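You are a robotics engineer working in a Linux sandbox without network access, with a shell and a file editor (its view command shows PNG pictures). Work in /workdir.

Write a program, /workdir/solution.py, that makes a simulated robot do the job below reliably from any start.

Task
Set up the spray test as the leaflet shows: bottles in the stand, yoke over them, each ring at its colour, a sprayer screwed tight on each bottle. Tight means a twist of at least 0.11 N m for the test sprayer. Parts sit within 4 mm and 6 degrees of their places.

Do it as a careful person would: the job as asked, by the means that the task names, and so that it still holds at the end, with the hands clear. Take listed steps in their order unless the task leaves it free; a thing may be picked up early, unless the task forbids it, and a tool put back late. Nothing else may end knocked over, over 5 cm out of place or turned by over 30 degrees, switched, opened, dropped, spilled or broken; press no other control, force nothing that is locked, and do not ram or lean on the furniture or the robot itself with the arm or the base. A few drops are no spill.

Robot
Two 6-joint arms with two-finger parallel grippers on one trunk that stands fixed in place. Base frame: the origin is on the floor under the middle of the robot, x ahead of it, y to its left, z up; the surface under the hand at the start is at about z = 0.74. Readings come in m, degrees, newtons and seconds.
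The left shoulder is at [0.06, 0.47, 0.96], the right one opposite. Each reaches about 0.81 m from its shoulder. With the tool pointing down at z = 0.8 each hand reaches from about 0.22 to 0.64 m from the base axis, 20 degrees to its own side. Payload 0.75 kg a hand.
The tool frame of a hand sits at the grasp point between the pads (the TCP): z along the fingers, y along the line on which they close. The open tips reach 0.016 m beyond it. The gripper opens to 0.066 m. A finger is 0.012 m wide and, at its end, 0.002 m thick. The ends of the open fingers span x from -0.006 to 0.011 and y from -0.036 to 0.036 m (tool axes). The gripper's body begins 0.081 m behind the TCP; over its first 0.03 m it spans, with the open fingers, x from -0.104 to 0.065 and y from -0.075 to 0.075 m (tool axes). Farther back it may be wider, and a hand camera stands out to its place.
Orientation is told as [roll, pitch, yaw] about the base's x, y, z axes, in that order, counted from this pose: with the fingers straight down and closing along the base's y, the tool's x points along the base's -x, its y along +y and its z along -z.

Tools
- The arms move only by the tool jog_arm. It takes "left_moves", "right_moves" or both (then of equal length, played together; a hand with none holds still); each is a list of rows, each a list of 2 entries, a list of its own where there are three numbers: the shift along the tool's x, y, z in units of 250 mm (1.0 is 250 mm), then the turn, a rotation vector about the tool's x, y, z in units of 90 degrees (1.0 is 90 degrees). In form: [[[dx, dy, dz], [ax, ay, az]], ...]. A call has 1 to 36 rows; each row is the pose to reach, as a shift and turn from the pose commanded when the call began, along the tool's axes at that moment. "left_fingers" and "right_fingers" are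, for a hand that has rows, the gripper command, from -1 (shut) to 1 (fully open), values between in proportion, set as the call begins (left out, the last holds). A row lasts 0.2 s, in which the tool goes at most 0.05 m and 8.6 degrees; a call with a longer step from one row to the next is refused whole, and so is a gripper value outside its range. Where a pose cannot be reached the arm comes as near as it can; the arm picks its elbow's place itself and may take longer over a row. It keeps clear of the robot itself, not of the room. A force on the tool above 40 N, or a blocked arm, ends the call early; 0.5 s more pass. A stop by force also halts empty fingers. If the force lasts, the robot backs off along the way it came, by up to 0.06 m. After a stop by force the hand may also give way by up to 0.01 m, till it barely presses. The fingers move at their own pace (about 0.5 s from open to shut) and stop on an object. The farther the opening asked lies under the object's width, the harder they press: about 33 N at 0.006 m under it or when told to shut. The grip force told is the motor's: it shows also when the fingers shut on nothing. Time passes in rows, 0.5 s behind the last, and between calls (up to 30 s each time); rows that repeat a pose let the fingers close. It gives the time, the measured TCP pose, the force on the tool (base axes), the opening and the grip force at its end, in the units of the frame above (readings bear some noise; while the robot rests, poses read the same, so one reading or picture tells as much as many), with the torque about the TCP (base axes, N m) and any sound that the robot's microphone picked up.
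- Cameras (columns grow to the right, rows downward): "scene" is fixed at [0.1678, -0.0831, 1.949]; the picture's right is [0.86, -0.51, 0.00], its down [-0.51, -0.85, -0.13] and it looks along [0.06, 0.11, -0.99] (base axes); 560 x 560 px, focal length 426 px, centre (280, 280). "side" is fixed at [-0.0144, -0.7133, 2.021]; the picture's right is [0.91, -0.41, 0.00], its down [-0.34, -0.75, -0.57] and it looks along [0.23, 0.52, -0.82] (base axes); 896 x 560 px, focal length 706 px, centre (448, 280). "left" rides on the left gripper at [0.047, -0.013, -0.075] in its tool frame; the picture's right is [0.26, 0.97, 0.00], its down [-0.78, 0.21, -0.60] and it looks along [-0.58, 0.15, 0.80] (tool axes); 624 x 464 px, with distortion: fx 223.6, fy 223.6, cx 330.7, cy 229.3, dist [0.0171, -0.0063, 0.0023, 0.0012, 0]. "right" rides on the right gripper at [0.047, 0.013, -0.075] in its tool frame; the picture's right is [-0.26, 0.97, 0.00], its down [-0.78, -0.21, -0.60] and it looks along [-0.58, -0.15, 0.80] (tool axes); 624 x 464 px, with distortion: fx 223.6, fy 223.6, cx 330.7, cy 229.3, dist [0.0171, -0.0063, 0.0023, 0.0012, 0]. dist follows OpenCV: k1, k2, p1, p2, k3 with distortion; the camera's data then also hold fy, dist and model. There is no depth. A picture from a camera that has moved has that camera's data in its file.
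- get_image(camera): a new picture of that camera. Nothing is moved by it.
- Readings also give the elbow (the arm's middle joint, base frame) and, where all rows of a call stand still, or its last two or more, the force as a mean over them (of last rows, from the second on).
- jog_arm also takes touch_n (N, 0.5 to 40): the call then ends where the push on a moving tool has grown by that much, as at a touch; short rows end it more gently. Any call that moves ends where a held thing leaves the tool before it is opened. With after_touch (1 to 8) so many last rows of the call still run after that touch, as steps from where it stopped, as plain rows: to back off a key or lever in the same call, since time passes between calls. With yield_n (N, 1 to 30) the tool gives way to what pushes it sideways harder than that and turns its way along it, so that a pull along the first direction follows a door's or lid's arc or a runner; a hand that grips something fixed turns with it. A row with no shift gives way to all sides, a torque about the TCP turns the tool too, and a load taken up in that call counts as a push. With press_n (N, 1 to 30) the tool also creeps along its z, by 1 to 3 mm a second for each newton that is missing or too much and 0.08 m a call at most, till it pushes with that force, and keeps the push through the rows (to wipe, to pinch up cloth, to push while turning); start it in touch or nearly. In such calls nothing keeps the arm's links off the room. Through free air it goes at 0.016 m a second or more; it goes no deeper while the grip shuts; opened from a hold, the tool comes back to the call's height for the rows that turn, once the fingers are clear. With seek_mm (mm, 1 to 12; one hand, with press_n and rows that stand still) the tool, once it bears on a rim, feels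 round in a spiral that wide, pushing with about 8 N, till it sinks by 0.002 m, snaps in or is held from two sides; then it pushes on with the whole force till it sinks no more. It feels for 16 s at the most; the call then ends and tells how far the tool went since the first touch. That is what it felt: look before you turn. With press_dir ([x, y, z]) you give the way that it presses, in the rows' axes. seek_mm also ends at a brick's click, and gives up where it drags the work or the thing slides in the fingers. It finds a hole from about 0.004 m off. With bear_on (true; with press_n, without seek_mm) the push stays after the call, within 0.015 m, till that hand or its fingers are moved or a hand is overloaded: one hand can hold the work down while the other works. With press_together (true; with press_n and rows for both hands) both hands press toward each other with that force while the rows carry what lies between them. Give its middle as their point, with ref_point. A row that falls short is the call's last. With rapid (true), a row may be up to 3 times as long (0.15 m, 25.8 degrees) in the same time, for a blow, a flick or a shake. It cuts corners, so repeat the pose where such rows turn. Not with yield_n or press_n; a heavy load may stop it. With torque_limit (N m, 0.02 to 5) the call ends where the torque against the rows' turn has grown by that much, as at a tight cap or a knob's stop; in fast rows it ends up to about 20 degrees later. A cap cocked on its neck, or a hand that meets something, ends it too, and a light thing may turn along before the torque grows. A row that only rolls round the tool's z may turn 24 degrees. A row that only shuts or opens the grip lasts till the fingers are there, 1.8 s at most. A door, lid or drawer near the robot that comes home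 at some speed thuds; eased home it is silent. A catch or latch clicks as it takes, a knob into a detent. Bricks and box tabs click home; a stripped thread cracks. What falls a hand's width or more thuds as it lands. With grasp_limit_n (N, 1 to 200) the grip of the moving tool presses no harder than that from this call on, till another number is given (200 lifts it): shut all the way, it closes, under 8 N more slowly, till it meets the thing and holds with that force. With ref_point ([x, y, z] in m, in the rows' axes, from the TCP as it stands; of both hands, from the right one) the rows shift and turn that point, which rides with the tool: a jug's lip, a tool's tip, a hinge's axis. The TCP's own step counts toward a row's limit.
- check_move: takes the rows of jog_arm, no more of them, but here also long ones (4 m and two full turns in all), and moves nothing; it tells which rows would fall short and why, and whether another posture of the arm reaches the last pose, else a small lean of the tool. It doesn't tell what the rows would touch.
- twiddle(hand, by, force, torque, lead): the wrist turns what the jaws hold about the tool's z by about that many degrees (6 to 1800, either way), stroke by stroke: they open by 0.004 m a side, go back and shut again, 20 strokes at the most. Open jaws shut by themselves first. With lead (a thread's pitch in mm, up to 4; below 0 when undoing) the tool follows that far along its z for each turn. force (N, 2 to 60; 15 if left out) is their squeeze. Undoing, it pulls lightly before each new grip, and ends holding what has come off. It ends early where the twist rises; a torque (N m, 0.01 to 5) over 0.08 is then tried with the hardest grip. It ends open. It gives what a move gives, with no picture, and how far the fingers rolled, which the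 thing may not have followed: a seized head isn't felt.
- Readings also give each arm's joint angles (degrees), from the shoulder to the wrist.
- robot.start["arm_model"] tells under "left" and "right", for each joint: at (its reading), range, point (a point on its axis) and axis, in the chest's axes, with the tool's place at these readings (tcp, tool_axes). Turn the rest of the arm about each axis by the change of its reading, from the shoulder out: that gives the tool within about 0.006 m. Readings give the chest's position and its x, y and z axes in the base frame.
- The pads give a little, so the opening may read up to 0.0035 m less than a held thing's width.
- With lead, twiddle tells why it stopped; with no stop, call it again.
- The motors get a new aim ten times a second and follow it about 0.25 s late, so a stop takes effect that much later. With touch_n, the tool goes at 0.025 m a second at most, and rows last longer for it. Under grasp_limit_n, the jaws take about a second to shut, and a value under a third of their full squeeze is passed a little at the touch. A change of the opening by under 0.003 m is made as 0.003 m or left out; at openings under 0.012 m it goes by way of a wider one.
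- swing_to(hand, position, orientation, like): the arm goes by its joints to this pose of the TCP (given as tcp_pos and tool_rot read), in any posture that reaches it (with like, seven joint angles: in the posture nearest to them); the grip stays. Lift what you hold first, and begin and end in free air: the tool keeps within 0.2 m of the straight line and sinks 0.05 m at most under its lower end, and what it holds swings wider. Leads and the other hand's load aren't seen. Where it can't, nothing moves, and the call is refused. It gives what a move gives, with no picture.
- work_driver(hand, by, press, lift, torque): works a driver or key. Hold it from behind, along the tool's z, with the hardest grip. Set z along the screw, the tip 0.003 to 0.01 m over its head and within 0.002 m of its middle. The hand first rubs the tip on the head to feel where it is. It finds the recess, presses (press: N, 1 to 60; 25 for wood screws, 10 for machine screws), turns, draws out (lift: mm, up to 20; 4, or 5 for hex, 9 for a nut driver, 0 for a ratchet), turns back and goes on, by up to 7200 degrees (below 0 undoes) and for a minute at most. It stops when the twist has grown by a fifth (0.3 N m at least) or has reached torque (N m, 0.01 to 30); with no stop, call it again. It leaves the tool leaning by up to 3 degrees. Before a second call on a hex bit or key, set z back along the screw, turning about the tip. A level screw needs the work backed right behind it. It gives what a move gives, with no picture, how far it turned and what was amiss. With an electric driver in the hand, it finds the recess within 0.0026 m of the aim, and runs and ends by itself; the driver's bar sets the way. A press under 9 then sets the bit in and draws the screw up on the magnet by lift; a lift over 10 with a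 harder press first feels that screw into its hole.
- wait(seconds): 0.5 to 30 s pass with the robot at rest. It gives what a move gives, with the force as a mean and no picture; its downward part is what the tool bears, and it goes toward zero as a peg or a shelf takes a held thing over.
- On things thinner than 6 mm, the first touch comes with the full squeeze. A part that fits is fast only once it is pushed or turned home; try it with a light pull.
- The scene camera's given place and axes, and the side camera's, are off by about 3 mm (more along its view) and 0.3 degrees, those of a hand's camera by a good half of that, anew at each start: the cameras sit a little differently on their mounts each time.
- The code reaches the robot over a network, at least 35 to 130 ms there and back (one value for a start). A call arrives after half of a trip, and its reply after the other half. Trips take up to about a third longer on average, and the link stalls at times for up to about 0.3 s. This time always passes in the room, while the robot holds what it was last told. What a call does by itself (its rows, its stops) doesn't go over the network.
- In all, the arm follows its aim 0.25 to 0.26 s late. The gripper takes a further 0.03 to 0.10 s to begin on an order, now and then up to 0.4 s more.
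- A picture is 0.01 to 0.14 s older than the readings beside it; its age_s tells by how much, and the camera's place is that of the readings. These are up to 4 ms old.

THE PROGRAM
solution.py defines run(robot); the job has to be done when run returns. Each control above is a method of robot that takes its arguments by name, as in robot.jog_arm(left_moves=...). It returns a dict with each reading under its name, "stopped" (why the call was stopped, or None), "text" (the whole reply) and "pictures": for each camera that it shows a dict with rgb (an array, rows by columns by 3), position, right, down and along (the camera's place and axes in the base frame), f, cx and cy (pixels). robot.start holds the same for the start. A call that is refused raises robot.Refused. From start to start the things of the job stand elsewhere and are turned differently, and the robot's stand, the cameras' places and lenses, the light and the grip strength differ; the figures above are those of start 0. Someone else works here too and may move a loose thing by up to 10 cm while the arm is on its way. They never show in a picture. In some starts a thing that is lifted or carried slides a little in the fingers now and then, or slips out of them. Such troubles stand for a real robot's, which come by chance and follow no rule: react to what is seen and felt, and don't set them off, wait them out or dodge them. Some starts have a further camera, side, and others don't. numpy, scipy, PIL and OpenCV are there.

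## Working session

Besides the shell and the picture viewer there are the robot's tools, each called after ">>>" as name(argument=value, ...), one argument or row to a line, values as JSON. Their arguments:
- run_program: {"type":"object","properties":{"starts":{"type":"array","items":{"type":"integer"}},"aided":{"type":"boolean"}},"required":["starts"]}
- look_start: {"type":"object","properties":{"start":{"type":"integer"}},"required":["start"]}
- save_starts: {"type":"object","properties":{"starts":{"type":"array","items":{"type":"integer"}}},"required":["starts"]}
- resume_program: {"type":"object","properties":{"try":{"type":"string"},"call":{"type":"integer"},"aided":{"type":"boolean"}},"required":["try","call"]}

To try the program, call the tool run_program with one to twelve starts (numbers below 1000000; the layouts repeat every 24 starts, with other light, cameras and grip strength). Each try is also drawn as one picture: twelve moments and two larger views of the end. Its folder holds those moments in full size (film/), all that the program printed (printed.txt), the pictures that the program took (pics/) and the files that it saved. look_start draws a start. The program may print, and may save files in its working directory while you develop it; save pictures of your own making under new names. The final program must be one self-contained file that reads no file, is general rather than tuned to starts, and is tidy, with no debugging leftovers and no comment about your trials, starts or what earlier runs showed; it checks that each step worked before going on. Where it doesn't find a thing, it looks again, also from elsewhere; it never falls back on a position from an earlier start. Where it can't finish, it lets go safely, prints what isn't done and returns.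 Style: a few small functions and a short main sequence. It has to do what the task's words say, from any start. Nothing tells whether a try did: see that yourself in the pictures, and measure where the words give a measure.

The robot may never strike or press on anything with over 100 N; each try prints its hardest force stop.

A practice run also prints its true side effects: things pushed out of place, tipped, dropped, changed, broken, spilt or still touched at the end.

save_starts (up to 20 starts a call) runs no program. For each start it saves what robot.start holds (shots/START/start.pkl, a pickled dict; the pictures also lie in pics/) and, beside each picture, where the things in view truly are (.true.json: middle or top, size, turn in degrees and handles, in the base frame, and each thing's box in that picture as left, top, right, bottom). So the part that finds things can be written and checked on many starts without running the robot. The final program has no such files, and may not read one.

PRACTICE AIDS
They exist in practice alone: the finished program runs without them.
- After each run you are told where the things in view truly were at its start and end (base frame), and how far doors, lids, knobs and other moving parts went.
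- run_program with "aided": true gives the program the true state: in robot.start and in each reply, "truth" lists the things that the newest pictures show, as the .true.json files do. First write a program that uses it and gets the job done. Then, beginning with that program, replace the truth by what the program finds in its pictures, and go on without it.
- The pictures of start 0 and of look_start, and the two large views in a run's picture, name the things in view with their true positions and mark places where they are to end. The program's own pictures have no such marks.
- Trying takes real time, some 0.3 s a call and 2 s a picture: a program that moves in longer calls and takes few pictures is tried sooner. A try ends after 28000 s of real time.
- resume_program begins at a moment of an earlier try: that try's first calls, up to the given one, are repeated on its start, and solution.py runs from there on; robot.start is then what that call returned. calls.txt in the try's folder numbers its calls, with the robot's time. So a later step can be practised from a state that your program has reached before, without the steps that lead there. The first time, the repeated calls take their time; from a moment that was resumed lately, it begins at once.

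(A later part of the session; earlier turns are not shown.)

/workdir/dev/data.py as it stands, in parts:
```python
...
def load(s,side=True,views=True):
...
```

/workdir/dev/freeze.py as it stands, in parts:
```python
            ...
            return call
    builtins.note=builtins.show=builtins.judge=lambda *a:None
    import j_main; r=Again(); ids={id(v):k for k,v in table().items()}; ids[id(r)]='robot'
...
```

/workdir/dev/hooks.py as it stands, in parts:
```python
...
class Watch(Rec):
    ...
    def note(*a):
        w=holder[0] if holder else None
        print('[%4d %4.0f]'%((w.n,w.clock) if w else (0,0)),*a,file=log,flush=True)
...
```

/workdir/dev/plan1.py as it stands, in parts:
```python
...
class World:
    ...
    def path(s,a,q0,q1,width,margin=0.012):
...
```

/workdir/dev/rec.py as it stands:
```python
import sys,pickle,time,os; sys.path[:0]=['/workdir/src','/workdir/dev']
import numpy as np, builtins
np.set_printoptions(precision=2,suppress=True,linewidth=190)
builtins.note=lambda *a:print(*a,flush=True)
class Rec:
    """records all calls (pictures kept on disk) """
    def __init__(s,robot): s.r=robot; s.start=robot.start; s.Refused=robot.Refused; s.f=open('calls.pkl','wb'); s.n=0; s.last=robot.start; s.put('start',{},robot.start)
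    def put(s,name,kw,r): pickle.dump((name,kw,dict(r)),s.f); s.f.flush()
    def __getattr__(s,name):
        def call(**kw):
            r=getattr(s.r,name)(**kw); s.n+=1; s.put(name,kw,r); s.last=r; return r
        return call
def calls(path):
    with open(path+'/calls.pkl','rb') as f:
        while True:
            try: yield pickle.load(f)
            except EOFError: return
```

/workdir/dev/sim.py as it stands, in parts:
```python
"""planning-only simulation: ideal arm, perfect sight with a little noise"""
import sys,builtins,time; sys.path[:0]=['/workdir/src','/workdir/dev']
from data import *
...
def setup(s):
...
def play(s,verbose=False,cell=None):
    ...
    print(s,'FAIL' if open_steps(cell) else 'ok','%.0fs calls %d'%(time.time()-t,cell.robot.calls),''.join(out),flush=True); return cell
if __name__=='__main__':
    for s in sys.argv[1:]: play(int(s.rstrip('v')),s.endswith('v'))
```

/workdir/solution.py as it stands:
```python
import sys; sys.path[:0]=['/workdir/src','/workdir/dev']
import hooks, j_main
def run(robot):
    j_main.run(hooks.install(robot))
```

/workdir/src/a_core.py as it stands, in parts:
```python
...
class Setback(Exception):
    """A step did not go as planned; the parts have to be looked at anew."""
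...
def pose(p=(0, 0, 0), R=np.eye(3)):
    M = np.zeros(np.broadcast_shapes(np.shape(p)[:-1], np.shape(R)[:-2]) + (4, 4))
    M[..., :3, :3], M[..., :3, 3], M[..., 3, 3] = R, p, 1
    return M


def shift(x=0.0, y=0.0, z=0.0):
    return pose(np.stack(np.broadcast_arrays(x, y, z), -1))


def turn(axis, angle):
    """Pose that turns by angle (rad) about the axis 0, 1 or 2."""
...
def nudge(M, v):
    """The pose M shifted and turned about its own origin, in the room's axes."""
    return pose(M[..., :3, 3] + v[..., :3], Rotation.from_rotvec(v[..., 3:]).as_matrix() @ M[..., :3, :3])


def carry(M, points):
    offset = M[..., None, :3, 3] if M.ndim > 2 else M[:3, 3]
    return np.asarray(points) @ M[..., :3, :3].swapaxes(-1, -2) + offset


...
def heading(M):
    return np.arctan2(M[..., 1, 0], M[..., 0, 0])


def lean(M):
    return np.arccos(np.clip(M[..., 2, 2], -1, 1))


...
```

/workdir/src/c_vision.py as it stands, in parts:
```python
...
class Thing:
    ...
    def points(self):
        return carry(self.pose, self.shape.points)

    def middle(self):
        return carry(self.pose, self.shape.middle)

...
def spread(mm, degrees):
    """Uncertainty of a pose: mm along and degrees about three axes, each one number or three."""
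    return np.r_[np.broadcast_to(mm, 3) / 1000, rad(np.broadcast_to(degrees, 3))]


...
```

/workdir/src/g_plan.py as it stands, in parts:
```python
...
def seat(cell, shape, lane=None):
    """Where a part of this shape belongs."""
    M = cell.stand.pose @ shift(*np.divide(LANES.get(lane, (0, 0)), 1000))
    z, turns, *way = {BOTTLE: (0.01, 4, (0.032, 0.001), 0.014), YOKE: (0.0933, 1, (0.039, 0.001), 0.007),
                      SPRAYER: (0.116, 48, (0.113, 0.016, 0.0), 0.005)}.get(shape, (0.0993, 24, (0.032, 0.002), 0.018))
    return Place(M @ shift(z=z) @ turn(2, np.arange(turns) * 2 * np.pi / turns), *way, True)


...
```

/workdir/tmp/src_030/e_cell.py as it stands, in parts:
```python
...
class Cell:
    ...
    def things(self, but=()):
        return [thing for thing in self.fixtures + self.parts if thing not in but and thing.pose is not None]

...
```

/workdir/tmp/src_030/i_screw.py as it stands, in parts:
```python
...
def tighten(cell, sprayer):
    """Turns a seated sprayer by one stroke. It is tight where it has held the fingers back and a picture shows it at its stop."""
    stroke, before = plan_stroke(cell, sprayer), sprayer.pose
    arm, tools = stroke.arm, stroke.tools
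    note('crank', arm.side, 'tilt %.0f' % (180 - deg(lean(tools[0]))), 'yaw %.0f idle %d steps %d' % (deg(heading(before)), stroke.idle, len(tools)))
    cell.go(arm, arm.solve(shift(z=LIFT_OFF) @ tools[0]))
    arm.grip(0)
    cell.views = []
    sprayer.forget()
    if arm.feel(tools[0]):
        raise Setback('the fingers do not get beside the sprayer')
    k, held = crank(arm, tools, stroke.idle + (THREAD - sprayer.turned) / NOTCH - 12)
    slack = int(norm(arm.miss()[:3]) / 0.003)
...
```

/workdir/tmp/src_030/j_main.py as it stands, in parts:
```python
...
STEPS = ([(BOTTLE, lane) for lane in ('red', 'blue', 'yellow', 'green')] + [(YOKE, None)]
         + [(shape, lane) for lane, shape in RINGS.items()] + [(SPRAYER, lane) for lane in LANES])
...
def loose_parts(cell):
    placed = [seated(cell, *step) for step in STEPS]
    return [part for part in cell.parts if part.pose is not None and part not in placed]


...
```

```bash
cd /workdir && export OMP_NUM_THREADS=1 OPENBLAS_NUM_THREADS=1 && cat > dev/drops.py <<'E'
"""planning-only test of drops: drops.py seed0 seed1 [kind]"""
import sys; sys.path[:0]=['/workdir/dev']
from sim import *
import sim
COM={BOTTLE:(0,0,.045),YOKE:(0,0,.004),SPRAYER:(0,0,.035)}
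def settle(cell,part,xy,R):
    H=np.full((600,800),TABLE); P=np.concatenate([t.points() for t in cell.things([part])])
    ix=lambda p:tuple(np.moveaxis((p[...,:2]*500+[0,400]).clip(0,[599,799]).astype(int),-1,0))
    np.maximum.at(H,ix(P),P[:,2]); H=cv2.dilate(H,np.ones((2,2))); H=cv2.morphologyEx(H,cv2.MORPH_CLOSE,np.ones((3,3))); H[:90]=.83
    c=np.array(COM.get(part.shape,(0,0,.005))); pts=np.r_[part.shape.corners,part.shape.points[::4]]-c
    M=pose([*xy,0])@turn(2,R.uniform(-np.pi,np.pi))@(SIDEWAYS@turn(2,np.pi*R.integers(2)) if part.shape in(BOTTLE,SPRAYER) else pose())
    if part.shape is YOKE: M=pose([*xy,0])@turn(2,heading(part.pose)+R.normal()*.2)
    def z(M): p=carry(M,pts); return (H[ix(p)]-p[...,2]).max(-1)
    for k in range(60):
        T=nudge(np.repeat(M[None],30,0),R.normal(size=(30,6))*spread((1,1,0),(2,2,1))*(1-k/70)); T[0]=M; h=z(T)+.3*norm(T[:,:2,3]-M[:2,3],axis=1); M=T[h.argmin()]
    return shift(z=z(M[None])[0])@M@pose(-c)
def trial(seed,kind):
    R=np.random.default_rng(seed); s=int(R.integers(24)); cell=setup(s)
    n={'b':R.integers(4),'y':4,'r':5+R.integers(4),'s':9+R.integers(4)}[kind]
    for shape,lane in STEPS[:n]:
        ps=[p for p in loose_parts(cell) if p.shape is shape]; p=ps[R.integers(len(ps))]; P=seat(cell,shape,lane).poses; p.pose=P[R.integers(len(P))]; p.tight=True
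    shape,lane=STEPS[n]; ps=[p for p in loose_parts(cell) if p.shape is shape]; p=ps[R.integers(len(ps))]
    t=R.random()**1.5; xy=p.middle()[:2]*(1-t)+t*seat(cell,shape,lane).poses[0,:2,3]+R.normal(size=2)*.025; xy[0]=max(xy[0],.23)
    p.pose=settle(cell,p,xy,R); rel=(p.middle()-cell.stand.pose[:3,3])*1000
    print('seed',seed,'step',n,p.name,'rel',rel.round(),'lean %.0f'%deg(lean(p.pose)),'yaw %.0f'%deg(np.arctan2(p.pose[1,2],p.pose[0,2])),end=' : ')
    last={'b':4,'y':5,'r':n+1,'s':13}[kind]; steps=j_main.STEPS; o=j_main.open_steps
    j_main.open_steps=sim.open_steps=lambda c:[x for x in o(c) if x in STEPS[:last]]
    return cell,s,o
if __name__=='__main__':
    for seed in range(int(sys.argv[1]),int(sys.argv[2])):
        f0=j_main.fetch; cell,s,o=trial(seed,sys.argv[3]); j_main.MOST_SETBACKS=3; play(s,cell=cell); j_main.open_steps=sim.open_steps=o
E
(timeout 550 python dev/drops.py 0 40 b > tmp/a.txt 2>&1 & (timeout 250 python dev/drops.py 100 125 y; timeout 300 python dev/drops.py 200 230 r) > tmp/b.txt 2>&1; wait); cut -c1-210 tmp/a.txt tmp/b.txt | sed 's/\[SETBACK no hand can take the part\]/[NH]/g'
```

```text
seed 0 step 2 bottle rel [-26.  11.  56.] lean 90 yaw -74 : 20 ok 8s calls 53  Bl:1.3 Bl1:7.3~ Bl:1.7
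seed 1 step 2 bottle rel [-58. 260.  22.] lean 90 yaw -72 : 11 ok 2s calls 34  Bl:0.8 Bl:3.6
seed 2 step 1 bottle rel [-13. 221.  28.] lean 84 yaw 109 : 20 ok 9s calls 67  Bl:1.2 !Sr2:10.7~ Bl:1.3 Bl:1.8
seed 3 step 0 bottle rel [-48. 119.  64.] lean 108 yaw -74 : 19 ok 8s calls 83  Bl:1.2 Bl:0.8 Bl1:6.2~ Bl:0.7 Bl:0.7
seed 4 step 3 bottle rel [-106.  236.   22.] lean 90 yaw 44 : 17 ok 1s calls 18  Bl:1.7
seed 5 step 3 bottle rel [-84. 203.  22.] lean 90 yaw 108 : 16 ok 1s calls 18  Bl:2.0
seed 6 step 2 bottle rel [-35.  84.  56.] lean 90 yaw -25 : 10 ok 4s calls 50  Bl:0.7 Bl1:7.9~ Bl:1.8
seed 7 step 2 bottle rel [-51.  61.  53.] lean 97 yaw 17 : 22 ok 4s calls 51  Bl:1.0 Bl1:7.9~ Bl:1.9
seed 8 step 1 bottle rel [ 6. 48. 56.] lean 90 yaw -136 : 17 ok 6s calls 63  !Bl:3.7~ Bl:0.7 Bl:0.7 Bl:0.7
seed 9 step 3 bottle rel [-52. 111.  56.] lean 90 yaw 100 : 10 ok 1s calls 20  Bl:1.7
seed 10 step 3 bottle rel [-120.  102.   22.] lean 90 yaw -114 : 18 ok 1s calls 20  Bl:1.8
seed 11 step 0 bottle rel [-81. 426.  22.] lean 90 yaw 115 : 3 ok 9s calls 86  !Sr1:6.3~ Br:1.1 Bl:0.9 Bl:1.0 Bl:2.2
seed 12 step 1 bottle rel [-103.  214.   22.] lean 90 yaw 131 : 14 ok 5s calls 66  Bl:0.8 Bl:0.8 Bl1:6.3~ Bl:2.0
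seed 13 step 3 bottle rel [ -9.  81. 106.] lean 53 yaw 56 : 21 ok 1s calls 18  Bl:1.1
seed 14 step 3 bottle rel [ 20. 322.  28.] lean 90 yaw -102 : 3 ok 6s calls 40  !Sr1:6.7~ Bl:1.8
seed 15 step 2 bottle rel [-54. 499.  22.] lean 90 yaw -105 : 22 ok 2s calls 34  Bl:1.0 Bl:1.9
seed 16 step 2 bottle rel [-144.  157.   22.] lean 90 yaw 157 : 12 ok 3s calls 53  Bl:1.1 Bl1:6.3~ Bl:1.8
seed 17 step 3 bottle rel [-108.  137.   22.] lean 90 yaw -5 : 17 ok 2s calls 36  Bl1:6.9~ Bl:1.8
seed 18 step 1 bottle rel [75. 39. 56.] lean 90 yaw -62 : 21 ok 5s calls 64  !Bl:4.2~ Bl:0.7 Bl:0.7 Bl:0.8
seed 19 step 1 bottle rel [-66. 430.  22.] lean 90 yaw -68 : 14 ok 2s calls 48  Bl:0.8 Bl:0.8 Bl:1.7
seed 20 step 1 bottle rel [-63. 179.  23.] lean 97 yaw 90 : 21 ok 2s calls 49  Bl:0.7 Bl:0.8 Bl:2.7
seed 21 step 3 bottle rel [-73.  50.  56.] lean 90 yaw 75 : 7 ok 1s calls 19  Bl:2.1
seed 22 step 1 bottle rel [-115.  111.   22.] lean 90 yaw 35 : 18 ok 5s calls 67  Bl:0.9 Bl:1.0 Bl1:5.4~ Bl:0.7
seed 23 step 2 bottle rel [-24.   8.  56.] lean 90 yaw -12 : 0 ok 5s calls 48  Bl:0.7 Bl:4.9~ Bl:0.7
seed 24 step 1 bottle rel [-46. 152.  25.] lean 90 yaw 2 : 9 ok 2s calls 48  Bl:0.7 Bl:0.9 Bl:2.2
seed 25 step 0 bottle rel [-103.  149.   30.] lean 107 yaw 81 : 12 ok 6s calls 64  Bl:1.3 Bl:1.0 Bl:1.1 Bl:2.4
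seed 26 step 1 bottle rel [ -6. 158.  25.] lean 92 yaw 165 : 20 ok 7s calls 53  Bl:1.2 Bl:1.3 Bl:2.0
seed 27 step 2 bottle rel [-76.  41.  56.] lean 90 yaw -164 : 0 ok 2s calls 34  Bl:0.7 Bl:2.7
seed 28 step 3 bottle rel [-126.  120.   22.] lean 90 yaw -78 : 15 ok 3s calls 37  Bl1:6.2~ Bl:0.7
seed 29 step 0 bottle rel [-81. 316.  57.] lean 0 yaw -73 : 22 ok 5s calls 66  Bl:1.2 Bl:1.0 Bl:1.0 Bl:0.7
seed 30 step 0 bottle rel [-50. 136.  37.] lean 80 yaw -170 : 2 ok 7s calls 79  Bl:1.0 Bl:0.8 Bl:1.1 Bl1:19.6~ Bl:1.9
seed 31 step 3 bottle rel [-107.  470.   22.] lean 90 yaw 82 : 13 ok 1s calls 20  Bl:1.8
seed 32 step 0 bottle rel [-112.   80.   27.] lean 89 yaw 84 : 21 ok 5s calls 61  Bl:0.7 Bl:0.8 Bl:0.8 Bl:4.1
seed 33 step 1 bottle rel [ 12. 144.  38.] lean 74 yaw -64 : 21 ok 4s calls 65  Bl:0.7 Bl:0.8 Bl1:5.6~ Bl:0.8
seed 34 step 0 bottle rel [ -0.  89. 113.] lean 56 yaw 48 : 1 ok 4s calls 66  Br:1.1 Bl:1.1 Bl:1.1 Bl:0.8
seed 35 step 1 bottle rel [-11. 247.  22.] lean 90 yaw 57 : 2 ok 3s calls 49  Bl:0.7 Bl:0.8 Bl:1.9
seed 36 step 0 bottle rel [-24. 181.  28.] lean 90 yaw -77 : 9 ok 6s calls 80  Bl:1.2 Bl:0.8 Bl:0.9 Bl:3.8~ Bl:0.7
seed 37 step 2 bottle rel [-146.   66.   29.] lean 108 yaw 146 : 3 ok 8s calls 71  !Sr1:6.7~ Bl:1.1 Bl1:6.5~ Bl:2.1
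seed 38 step 1 bottle rel [59. 81. 56.] lean 90 yaw -91 : 5 ok 8s calls 89  !Br:4.4~ !Sr2:6.9~ Br:1.1 Br:0.9 Bl:1.3
seed 39 step 2 bottle rel [-58. 110.  56.] lean 90 yaw 69 : 23 ok 1s calls 35  Br:1.2 Bl:1.6
seed 100 step 4 yoke rel [ 40. 113. 110.] lean 46 yaw 73 : 18 ok 1s calls 19  Yl:1.2
seed 101 step 4 yoke rel [ 38.  86. 136.] lean 24 yaw 93 : 7 ok 1s calls 18  Yl:1.1
seed 102 step 4 yoke rel [ 39.   6. 144.] lean 0 yaw 0 : 10 ok 1s calls 17  Yl:0.6
seed 103 step 4 yoke rel [ 13. 186.  73.] lean 30 yaw 63 : 13 ok 1s calls 18  Yl:1.0
seed 104 step 4 yoke rel [ 33. 148.  95.] lean 34 yaw 80 : 16 ok 1s calls 19  Yl:1.6
seed 105 step 4 yoke rel [ 30. 115. 113.] lean 46 yaw 71 : 6 ok 1s calls 18  Yl:1.3
seed 106 step 4 yoke rel [-15. 248.  24.] lean 2 yaw 78 : 13 ok 1s calls 20  Yl:0.8
seed 107 step 4 yoke rel [153. 232.  43.] lean 12 yaw 126 : 2 ok 1s calls 18  Yl:0.9
seed 108 step 4 yoke rel [ 97. 213.  38.] lean 9 yaw 90 : 0 ok 1s calls 18  Yl:0.8
seed 109 step 4 yoke rel [ 25. 247.  37.] lean 8 yaw 124 : 13 ok 1s calls 19  Yl:0.9
seed 110 step 4 yoke rel [ 82. 337.  20.] lean 0 yaw 0 : 14 ok 1s calls 18  Yl:0.7
seed 111 step 4 yoke rel [ 82.  86. 118.] lean 49 yaw 43 : 11 ok 1s calls 18  Yl:1.2
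seed 112 step 4 yoke rel [ 19.  63. 144.] lean 0 yaw 0 : 4 ok 1s calls 18  Yl:0.6
seed 113 step 4 yoke rel [ 30. 204.  73.] lean 24 yaw 85 : 6 ok 0s calls 18  Yl:1.3
seed 114 step 4 yoke rel [ 80. 186.  71.] lean 23 yaw 40 : 3 ok 2s calls 18  Yl:1.0
seed 115 step 4 yoke rel [ 17. 145.  94.] lean 34 yaw 102 : 15 ok 1s calls 18  Yl:1.1
seed 116 step 4 yoke rel [ 27. 268.  20.] lean 0 yaw 0 : 5 ok 4s calls 36  !Sr2:7.2~ Yl:2.9
seed 117 step 4 yoke rel [ 54. 110. 107.] lean 49 yaw 70 : 3 ok 9s calls 39  !Sr1:19.5~ Yl:1.4
seed 118 step 4 yoke rel [ 39. 167.  82.] lean 35 yaw 74 : 9 ok 1s calls 18  Yl:1.1
seed 119 step 4 yoke rel [ 29. 229.  37.] lean 9 yaw 92 : 10 ok 1s calls 18  Yl:0.8
seed 120 step 4 yoke rel [ 72. 173.  75.] lean 31 yaw 80 : 7 ok 1s calls 18  Yl:1.2
seed 121 step 4 yoke rel [ 14. 292.  20.] lean 0 yaw 0 : 6 ok 0s calls 18  Yl:1.0
seed 122 step 4 yoke rel [ 12. 102. 128.] lean 27 yaw 88 : 20 ok 2s calls 18  Yl:1.5
seed 123 step 4 yoke rel [ 31.  25. 144.] lean 0 yaw 0 : 0 ok 1s calls 17  Yl:0.6
seed 124 step 4 yoke rel [ 93. 269.  20.] lean 0 yaw 0 : 21 ok 1s calls 18  Yl:0.7
seed 200 step 5 blue ring rel [ -96. -213.    5.] lean 0 yaw 0 : 0 ok 0s calls 19  bl:2.6
seed 201 step 5 blue ring rel [-115. -298.    5.] lean 0 yaw 0 : 7 ok 0s calls 19  br:2.2
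seed 202 step 6 red ring rel [-46. -67. 118.] lean 60 yaw -69 : 4 ok 0s calls 18  rr:1.5
seed 203 step 8 yellow ring rel [ -57. -221.   34.] lean 3 yaw -140 : 7 ok 1s calls 20  yr:1.3
seed 204 step 8 yellow ring rel [-153. -221.    5.] lean 0 yaw 0 : 17 ok 1s calls 19  yl:1.6
seed 205 step 7 green ring rel [-104. -271.    5.] lean 0 yaw 0 : 12 ok 0s calls 20  gr:1.7
seed 206 step 7 green ring rel [-66.   9. 104.] lean 0 yaw 0 : 12 ok 0s calls 18  gl:1.4
seed 207 step 6 red ring rel [  51. -115.  103.] lean 21 yaw -94 : 2 ok 0s calls 18  rr:1.3
seed 208 step 8 yellow ring rel [-52. -87. 104.] lean 0 yaw 0 : 21 ok 0s calls 17  yl:1.4
seed 209 step 7 green ring rel [ -72. -133.   11.] lean 19 yaw -96 : 16 ok 1s calls 20  gr:1.9
seed 210 step 7 green ring rel [-122. -271.    5.] lean 0 yaw 0 : 6 ok 0s calls 20  gr:1.7
seed 211 step 5 blue ring rel [ 86. -35. 103.] lean 36 yaw -2 : 3 ok 0s calls 18  br:1.5
seed 212 step 8 yellow ring rel [-127. -126.   37.] lean 3 yaw 74 : 0 ok 1s calls 21  yl:1.4
seed 213 step 6 red ring rel [ 56. -74. 117.] lean 52 yaw -88 : 4 ok 0s calls 18  rr:1.5
seed 214 step 6 red ring rel [ 43. -38. 117.] lean 53 yaw 133 : 0 ok 0s calls 18  rl:1.5
seed 215 step 5 blue ring rel [-118. -125.    5.] lean 0 yaw 0 : 20 ok 0s calls 19  br:2.1
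seed 216 step 5 blue ring rel [  13. -161.   10.] lean 16 yaw 110 : 23 FAIL 1s calls 2  [NH] [NH] [NH]
seed 217 step 8 yellow ring rel [ -85. -135.   10.] lean 15 yaw -130 : 17 ok 0s calls 19  yl:1.7
seed 218 step 8 yellow ring rel [-113. -303.    5.] lean 0 yaw 0 : 14 ok 0s calls 19  yr:1.7
seed 219 step 7 green ring rel [ -88. -322.    5.] lean 0 yaw 0 : 3 ok 0s calls 20  gr:1.9
seed 220 step 7 green ring rel [-123.   44.    5.] lean 0 yaw 0 : 18 ok 0s calls 20  gl:1.6
seed 221 step 6 red ring rel [-86. -97. 101.] lean 31 yaw -172 : 8 ok 0s calls 18  rl:1.4
seed 222 step 6 red ring rel [ -29. -132.   34.] lean 17 yaw 109 : 9 ok 0s calls 19  rr:2.1
seed 223 step 7 green ring rel [ -39. -187.    5.] lean 0 yaw 0 : 8 ok 0s calls 19  gr:1.8
seed 224 step 7 green ring rel [-24.  31. 104.] lean 0 yaw 0 : 19 ok 0s calls 18  gl:1.4
seed 225 step 7 green ring rel [-102. -167.    5.] lean 0 yaw 0 : 20 ok 0s calls 20  gr:1.8
seed 226 step 8 yellow ring rel [ -86. -291.    5.] lean 0 yaw 0 : 21 ok 1s calls 20  yr:4.6
seed 227 step 6 red ring rel [ -97. -138.    9.] lean 13 yaw -153 : 9 ok 0s calls 20  rr:1.4
seed 228 step 7 green ring rel [-107.   75.    5.] lean 0 yaw 12 : 15 ok 0s calls 21  gl:1.8
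seed 229 step 6 red ring rel [-36. -94. 104.] lean 0 yaw 0 : 12 ok 0s calls 18  rr:1.5
```

```bash
cd /workdir && export OMP_NUM_THREADS=1 OPENBLAS_NUM_THREADS=1 && cat > dev/inject.py <<'E'
"""development only: lets go of some loads in mid-carry, to practise the recovery"""
import os,re,numpy as np
def install(share,kinds=('bottle','yoke','ring','sprayer')):
    import j_main as J,builtins
    R=np.random.default_rng(int(re.search(r'start(\d+)',os.getcwd()).group(1))); st={'arm':None,'done':set()}
    f0,s0=J.fetch,J.Arm.send
    def fetch(cell,move):
        f0(cell,move); k=move.part.name.split()[-1]
        st['arm']=move.arm if id(move.part) not in st['done'] and R.random()<share[k] else None; st['row']=int(R.choice([3,4,5,6,7,8,10,12]))
    def send(arm,commands,**o):
        if st['arm'] is arm and arm.load and not o:
            r=st['row']
            if len(commands)<r+9: st['row']=max(1,r-3); return s0(arm,commands)
            st['arm']=None; st['done'].add(id(arm.load)); s0(arm,commands[:r]); builtins.note('   !! INJECTED drop',arm.load.name,arm.load.middle())
            s0(arm,commands[r:r+3],**{arm.side+'_fingers':float(min(1,2*(arm.hold.width+.016)/.066-1))}); s0(arm,[commands[r+2]]*3); s0(arm,[commands[r+2]]*4,**{arm.side+'_fingers':-1.})
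            arm.aim,arm.goal,arm.sure=arm.aim,arm.q,False
            raise J.Setback('injected: the held thing left the tool')
        return s0(arm,commands,**o)
    J.fetch,J.Arm.send=fetch,send; J.MOST_SETBACKS=25
E
cat > dev/stub_drop.py <<'E'
import sys; sys.path[:0]=['/workdir/src','/workdir/dev']
import hooks, j_main, inject
def run(robot):
    inject.install(dict(bottle=.35,yoke=.5,ring=.25,sprayer=.3))
    j_main.run(hooks.install(robot))
E
sed -i "s/^    builtins.note=builtins.show=builtins.judge=lambda \*a:None$/&/" dev/freeze.py
(timeout 560 python dev/drops.py 300 330 s > tmp/a.txt 2>&1 & timeout 560 python dev/drops.py 230 300 r > tmp/b.txt 2>&1; wait); (cut -c1-230 tmp/a.txt; grep -v ' ok ' tmp/b.txt) | sed 's/\[SETBACK no hand can take the part\]/[NH]/g'
```

```text
seed 300 step 11 sprayer rel [ -32. -346.   24.] lean 78 yaw 80 : 1 ok 5s calls 106  Sr2:4.8@l0 Sr2:6.9@r0
seed 301 step 9 sprayer rel [  18. -128.  114.] lean 80 yaw -74 : 5 ok 12s calls 221  Sr:1.2@r32 Sr1:2.3@r16 Sr1:2.8@r16 Sr2:7.0~ Sr1:2.7@r0
seed 302 step 11 sprayer rel [   4. -433.   17.] lean 93 yaw 140 : 19 ok 9s calls 120  Sr2:6.9~ Sr1:3.0@l0 Sr1:6.1@r8
seed 303 step 10 sprayer rel [ -39. -170.   25.] lean 77 yaw 36 : 9 ok 7s calls 174  Sr:1.2@r24 Sr1:4.3@l0 Sr4:8.9~ Sr1:3.0@r8
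seed 304 step 12 sprayer rel [  67. -267.  127.] lean 91 yaw -103 : 18 ok 1s calls 54  Sr1:3.0@l24
seed 305 step 11 sprayer rel [  28. -170.   74.] lean 163 yaw 51 : 7 ok 11s calls 135  Sr1:7.7~ Sr1:3.0@l0 Sr4:8.0~ Sr1:3.0@r16
seed 306 step 10 sprayer rel [  39. -216.  129.] lean 94 yaw -125 : 19 ok 12s calls 185  Sr1:2.8@r24 Sr1:5.6~ Sr1:3.1@l0 Sr1:5.8~ Sr1:2.8@r8
seed 307 step 11 sprayer rel [107. -58.  27.] lean 74 yaw 85 : 23 FAIL 18s calls 54  Sr1:2.9@r16 [NH] [NH] [NH]
seed 308 step 11 sprayer rel [-25.  24. 148.] lean 118 yaw -100 : 15 ok 3s calls 103  Sl1:3.3@l0 Sr2:3.3@l8
seed 309 step 9 sprayer rel [-36.  51. 123.] lean 98 yaw -6 : 14 ok 8s calls 222  Sl1:3.0@l0 Sr1:3.1@r16 Sr1:4.7@l0 Sr3:7.5~ Sr1:2.9@r0
seed 310 step 12 sprayer rel [   2. -128.   73.] lean 157 yaw -100 : 3 ok 5s calls 70  Sr4:7.6~ Sr1:2.9@r0
seed 311 step 11 sprayer rel [ 130. -147.   53.] lean 55 yaw 162 : 8 ok 3s calls 106  Sr1:3.7@l8 Sr2:3.6@r0
seed 312 step 10 sprayer rel [ 40.  18. 164.] lean 116 yaw -98 : 0 ok 9s calls 173  Sr1:2.6@l24 Sr1:6.1~ Sr1:2.9@l0 Sr2:6.1@l8
seed 313 step 10 sprayer rel [-12. -49. 118.] lean 89 yaw -67 : 7 ok 7s calls 172  Sr2:3.5@r32 Sr1:3.3@l0 Sr1:7.6~ Sr1:2.9@r16
seed 314 step 11 sprayer rel [ -18. -378.  128.] lean 92 yaw 18 : 11 ok 3s calls 106  Sr:2.3@l0 Sr1:2.6@l0
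seed 315 step 12 sprayer rel [  30. -181.  114.] lean 91 yaw 92 : 15 ok 1s calls 53  Sr1:3.5@l8
seed 316 step 9 sprayer rel [ -18. -320.  125.] lean 89 yaw 59 : 0 ok 15s calls 245  Sl2:3.9@l0 Sr1:5.3~ Sr1:2.8@l24 Sr1:6.1~ Sr1:2.9@l0 Sr2:6.1@l8
seed 317 step 9 sprayer rel [  44. -106.  126.] lean 91 yaw 123 : 4 ok 21s calls 242  Sl1:2.8@l8 Sr1:2.7@l24 Sr4:8.7~ Sr1:3.0@l0 Sr4:22.5~ [setback no clear way for the right arm]~ Sr1:2.9@l16
seed 318 step 12 sprayer rel [ -77. -129.   73.] lean 156 yaw -48 : 2 ok 4s calls 71  Sr1:6.6~ Sr1:2.8@r0
seed 319 step 12 sprayer rel [  -1. -144.  116.] lean 90 yaw 104 : 21 ok 1s calls 53  Sr1:2.7@l0
seed 320 step 11 sprayer rel [  -6. -283.  127.] lean 91 yaw 75 : 7 ok 2s calls 106  Sr1:3.2@l0 Sr2:3.5@r16
seed 321 step 12 sprayer rel [ -14. -373.  126.] lean 90 yaw 51 : 9 ok 1s calls 53  Sr1:2.5@r8
seed 322 step 10 sprayer rel [ -22. -159.   34.] lean 87 yaw 18 : 2 ok 14s calls 186  Sr1:6.0~ Sr1:2.9@r16 Sr4:11.2~ Sr1:3.0@l0 Sr2:4.5@r0
seed 323 step 12 sprayer rel [ 193. -310.   17.] lean 92 yaw 161 : 19 ok 1s calls 52  Sr1:3.0@r8
seed 324 step 11 sprayer rel [-38.  26. 152.] lean 106 yaw -57 : 11 ok 3s calls 107  Sl1:3.6@l0 Sr:1.1@l0
seed 325 step 10 sprayer rel [ -18. -327.   17.] lean 93 yaw 111 : 0 ok 7s calls 176  Sr:1.2@l16 Sr1:3.1@l0 Sr1:6.1~ Sr1:2.8@l8
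seed 326 step 11 sprayer rel [ -59. -123.  113.] lean 84 yaw 38 : 5 ok 3s calls 104  Sr:1.2@r16 Sr1:2.6@r0
seed 238 step 6 red ring rel [  38. -132.   13.] lean 25 yaw -91 : 15 FAIL 12s calls 27  !Sr4:21.6~ [NH] [NH] [NH]
```

```bash
cd /workdir && cp dev/stub_drop.py solution.py && (nohup sh -c 'for i in $(seq 1 900); do echo $(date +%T) $(free -m | awk "/Mem/{print \$3}") $(ps -eo rss --sort=-rss | sed -n 2,4p); sleep 5; done' > tmp/memlog.txt 2>&1 &)
```

```text
(no output)
```

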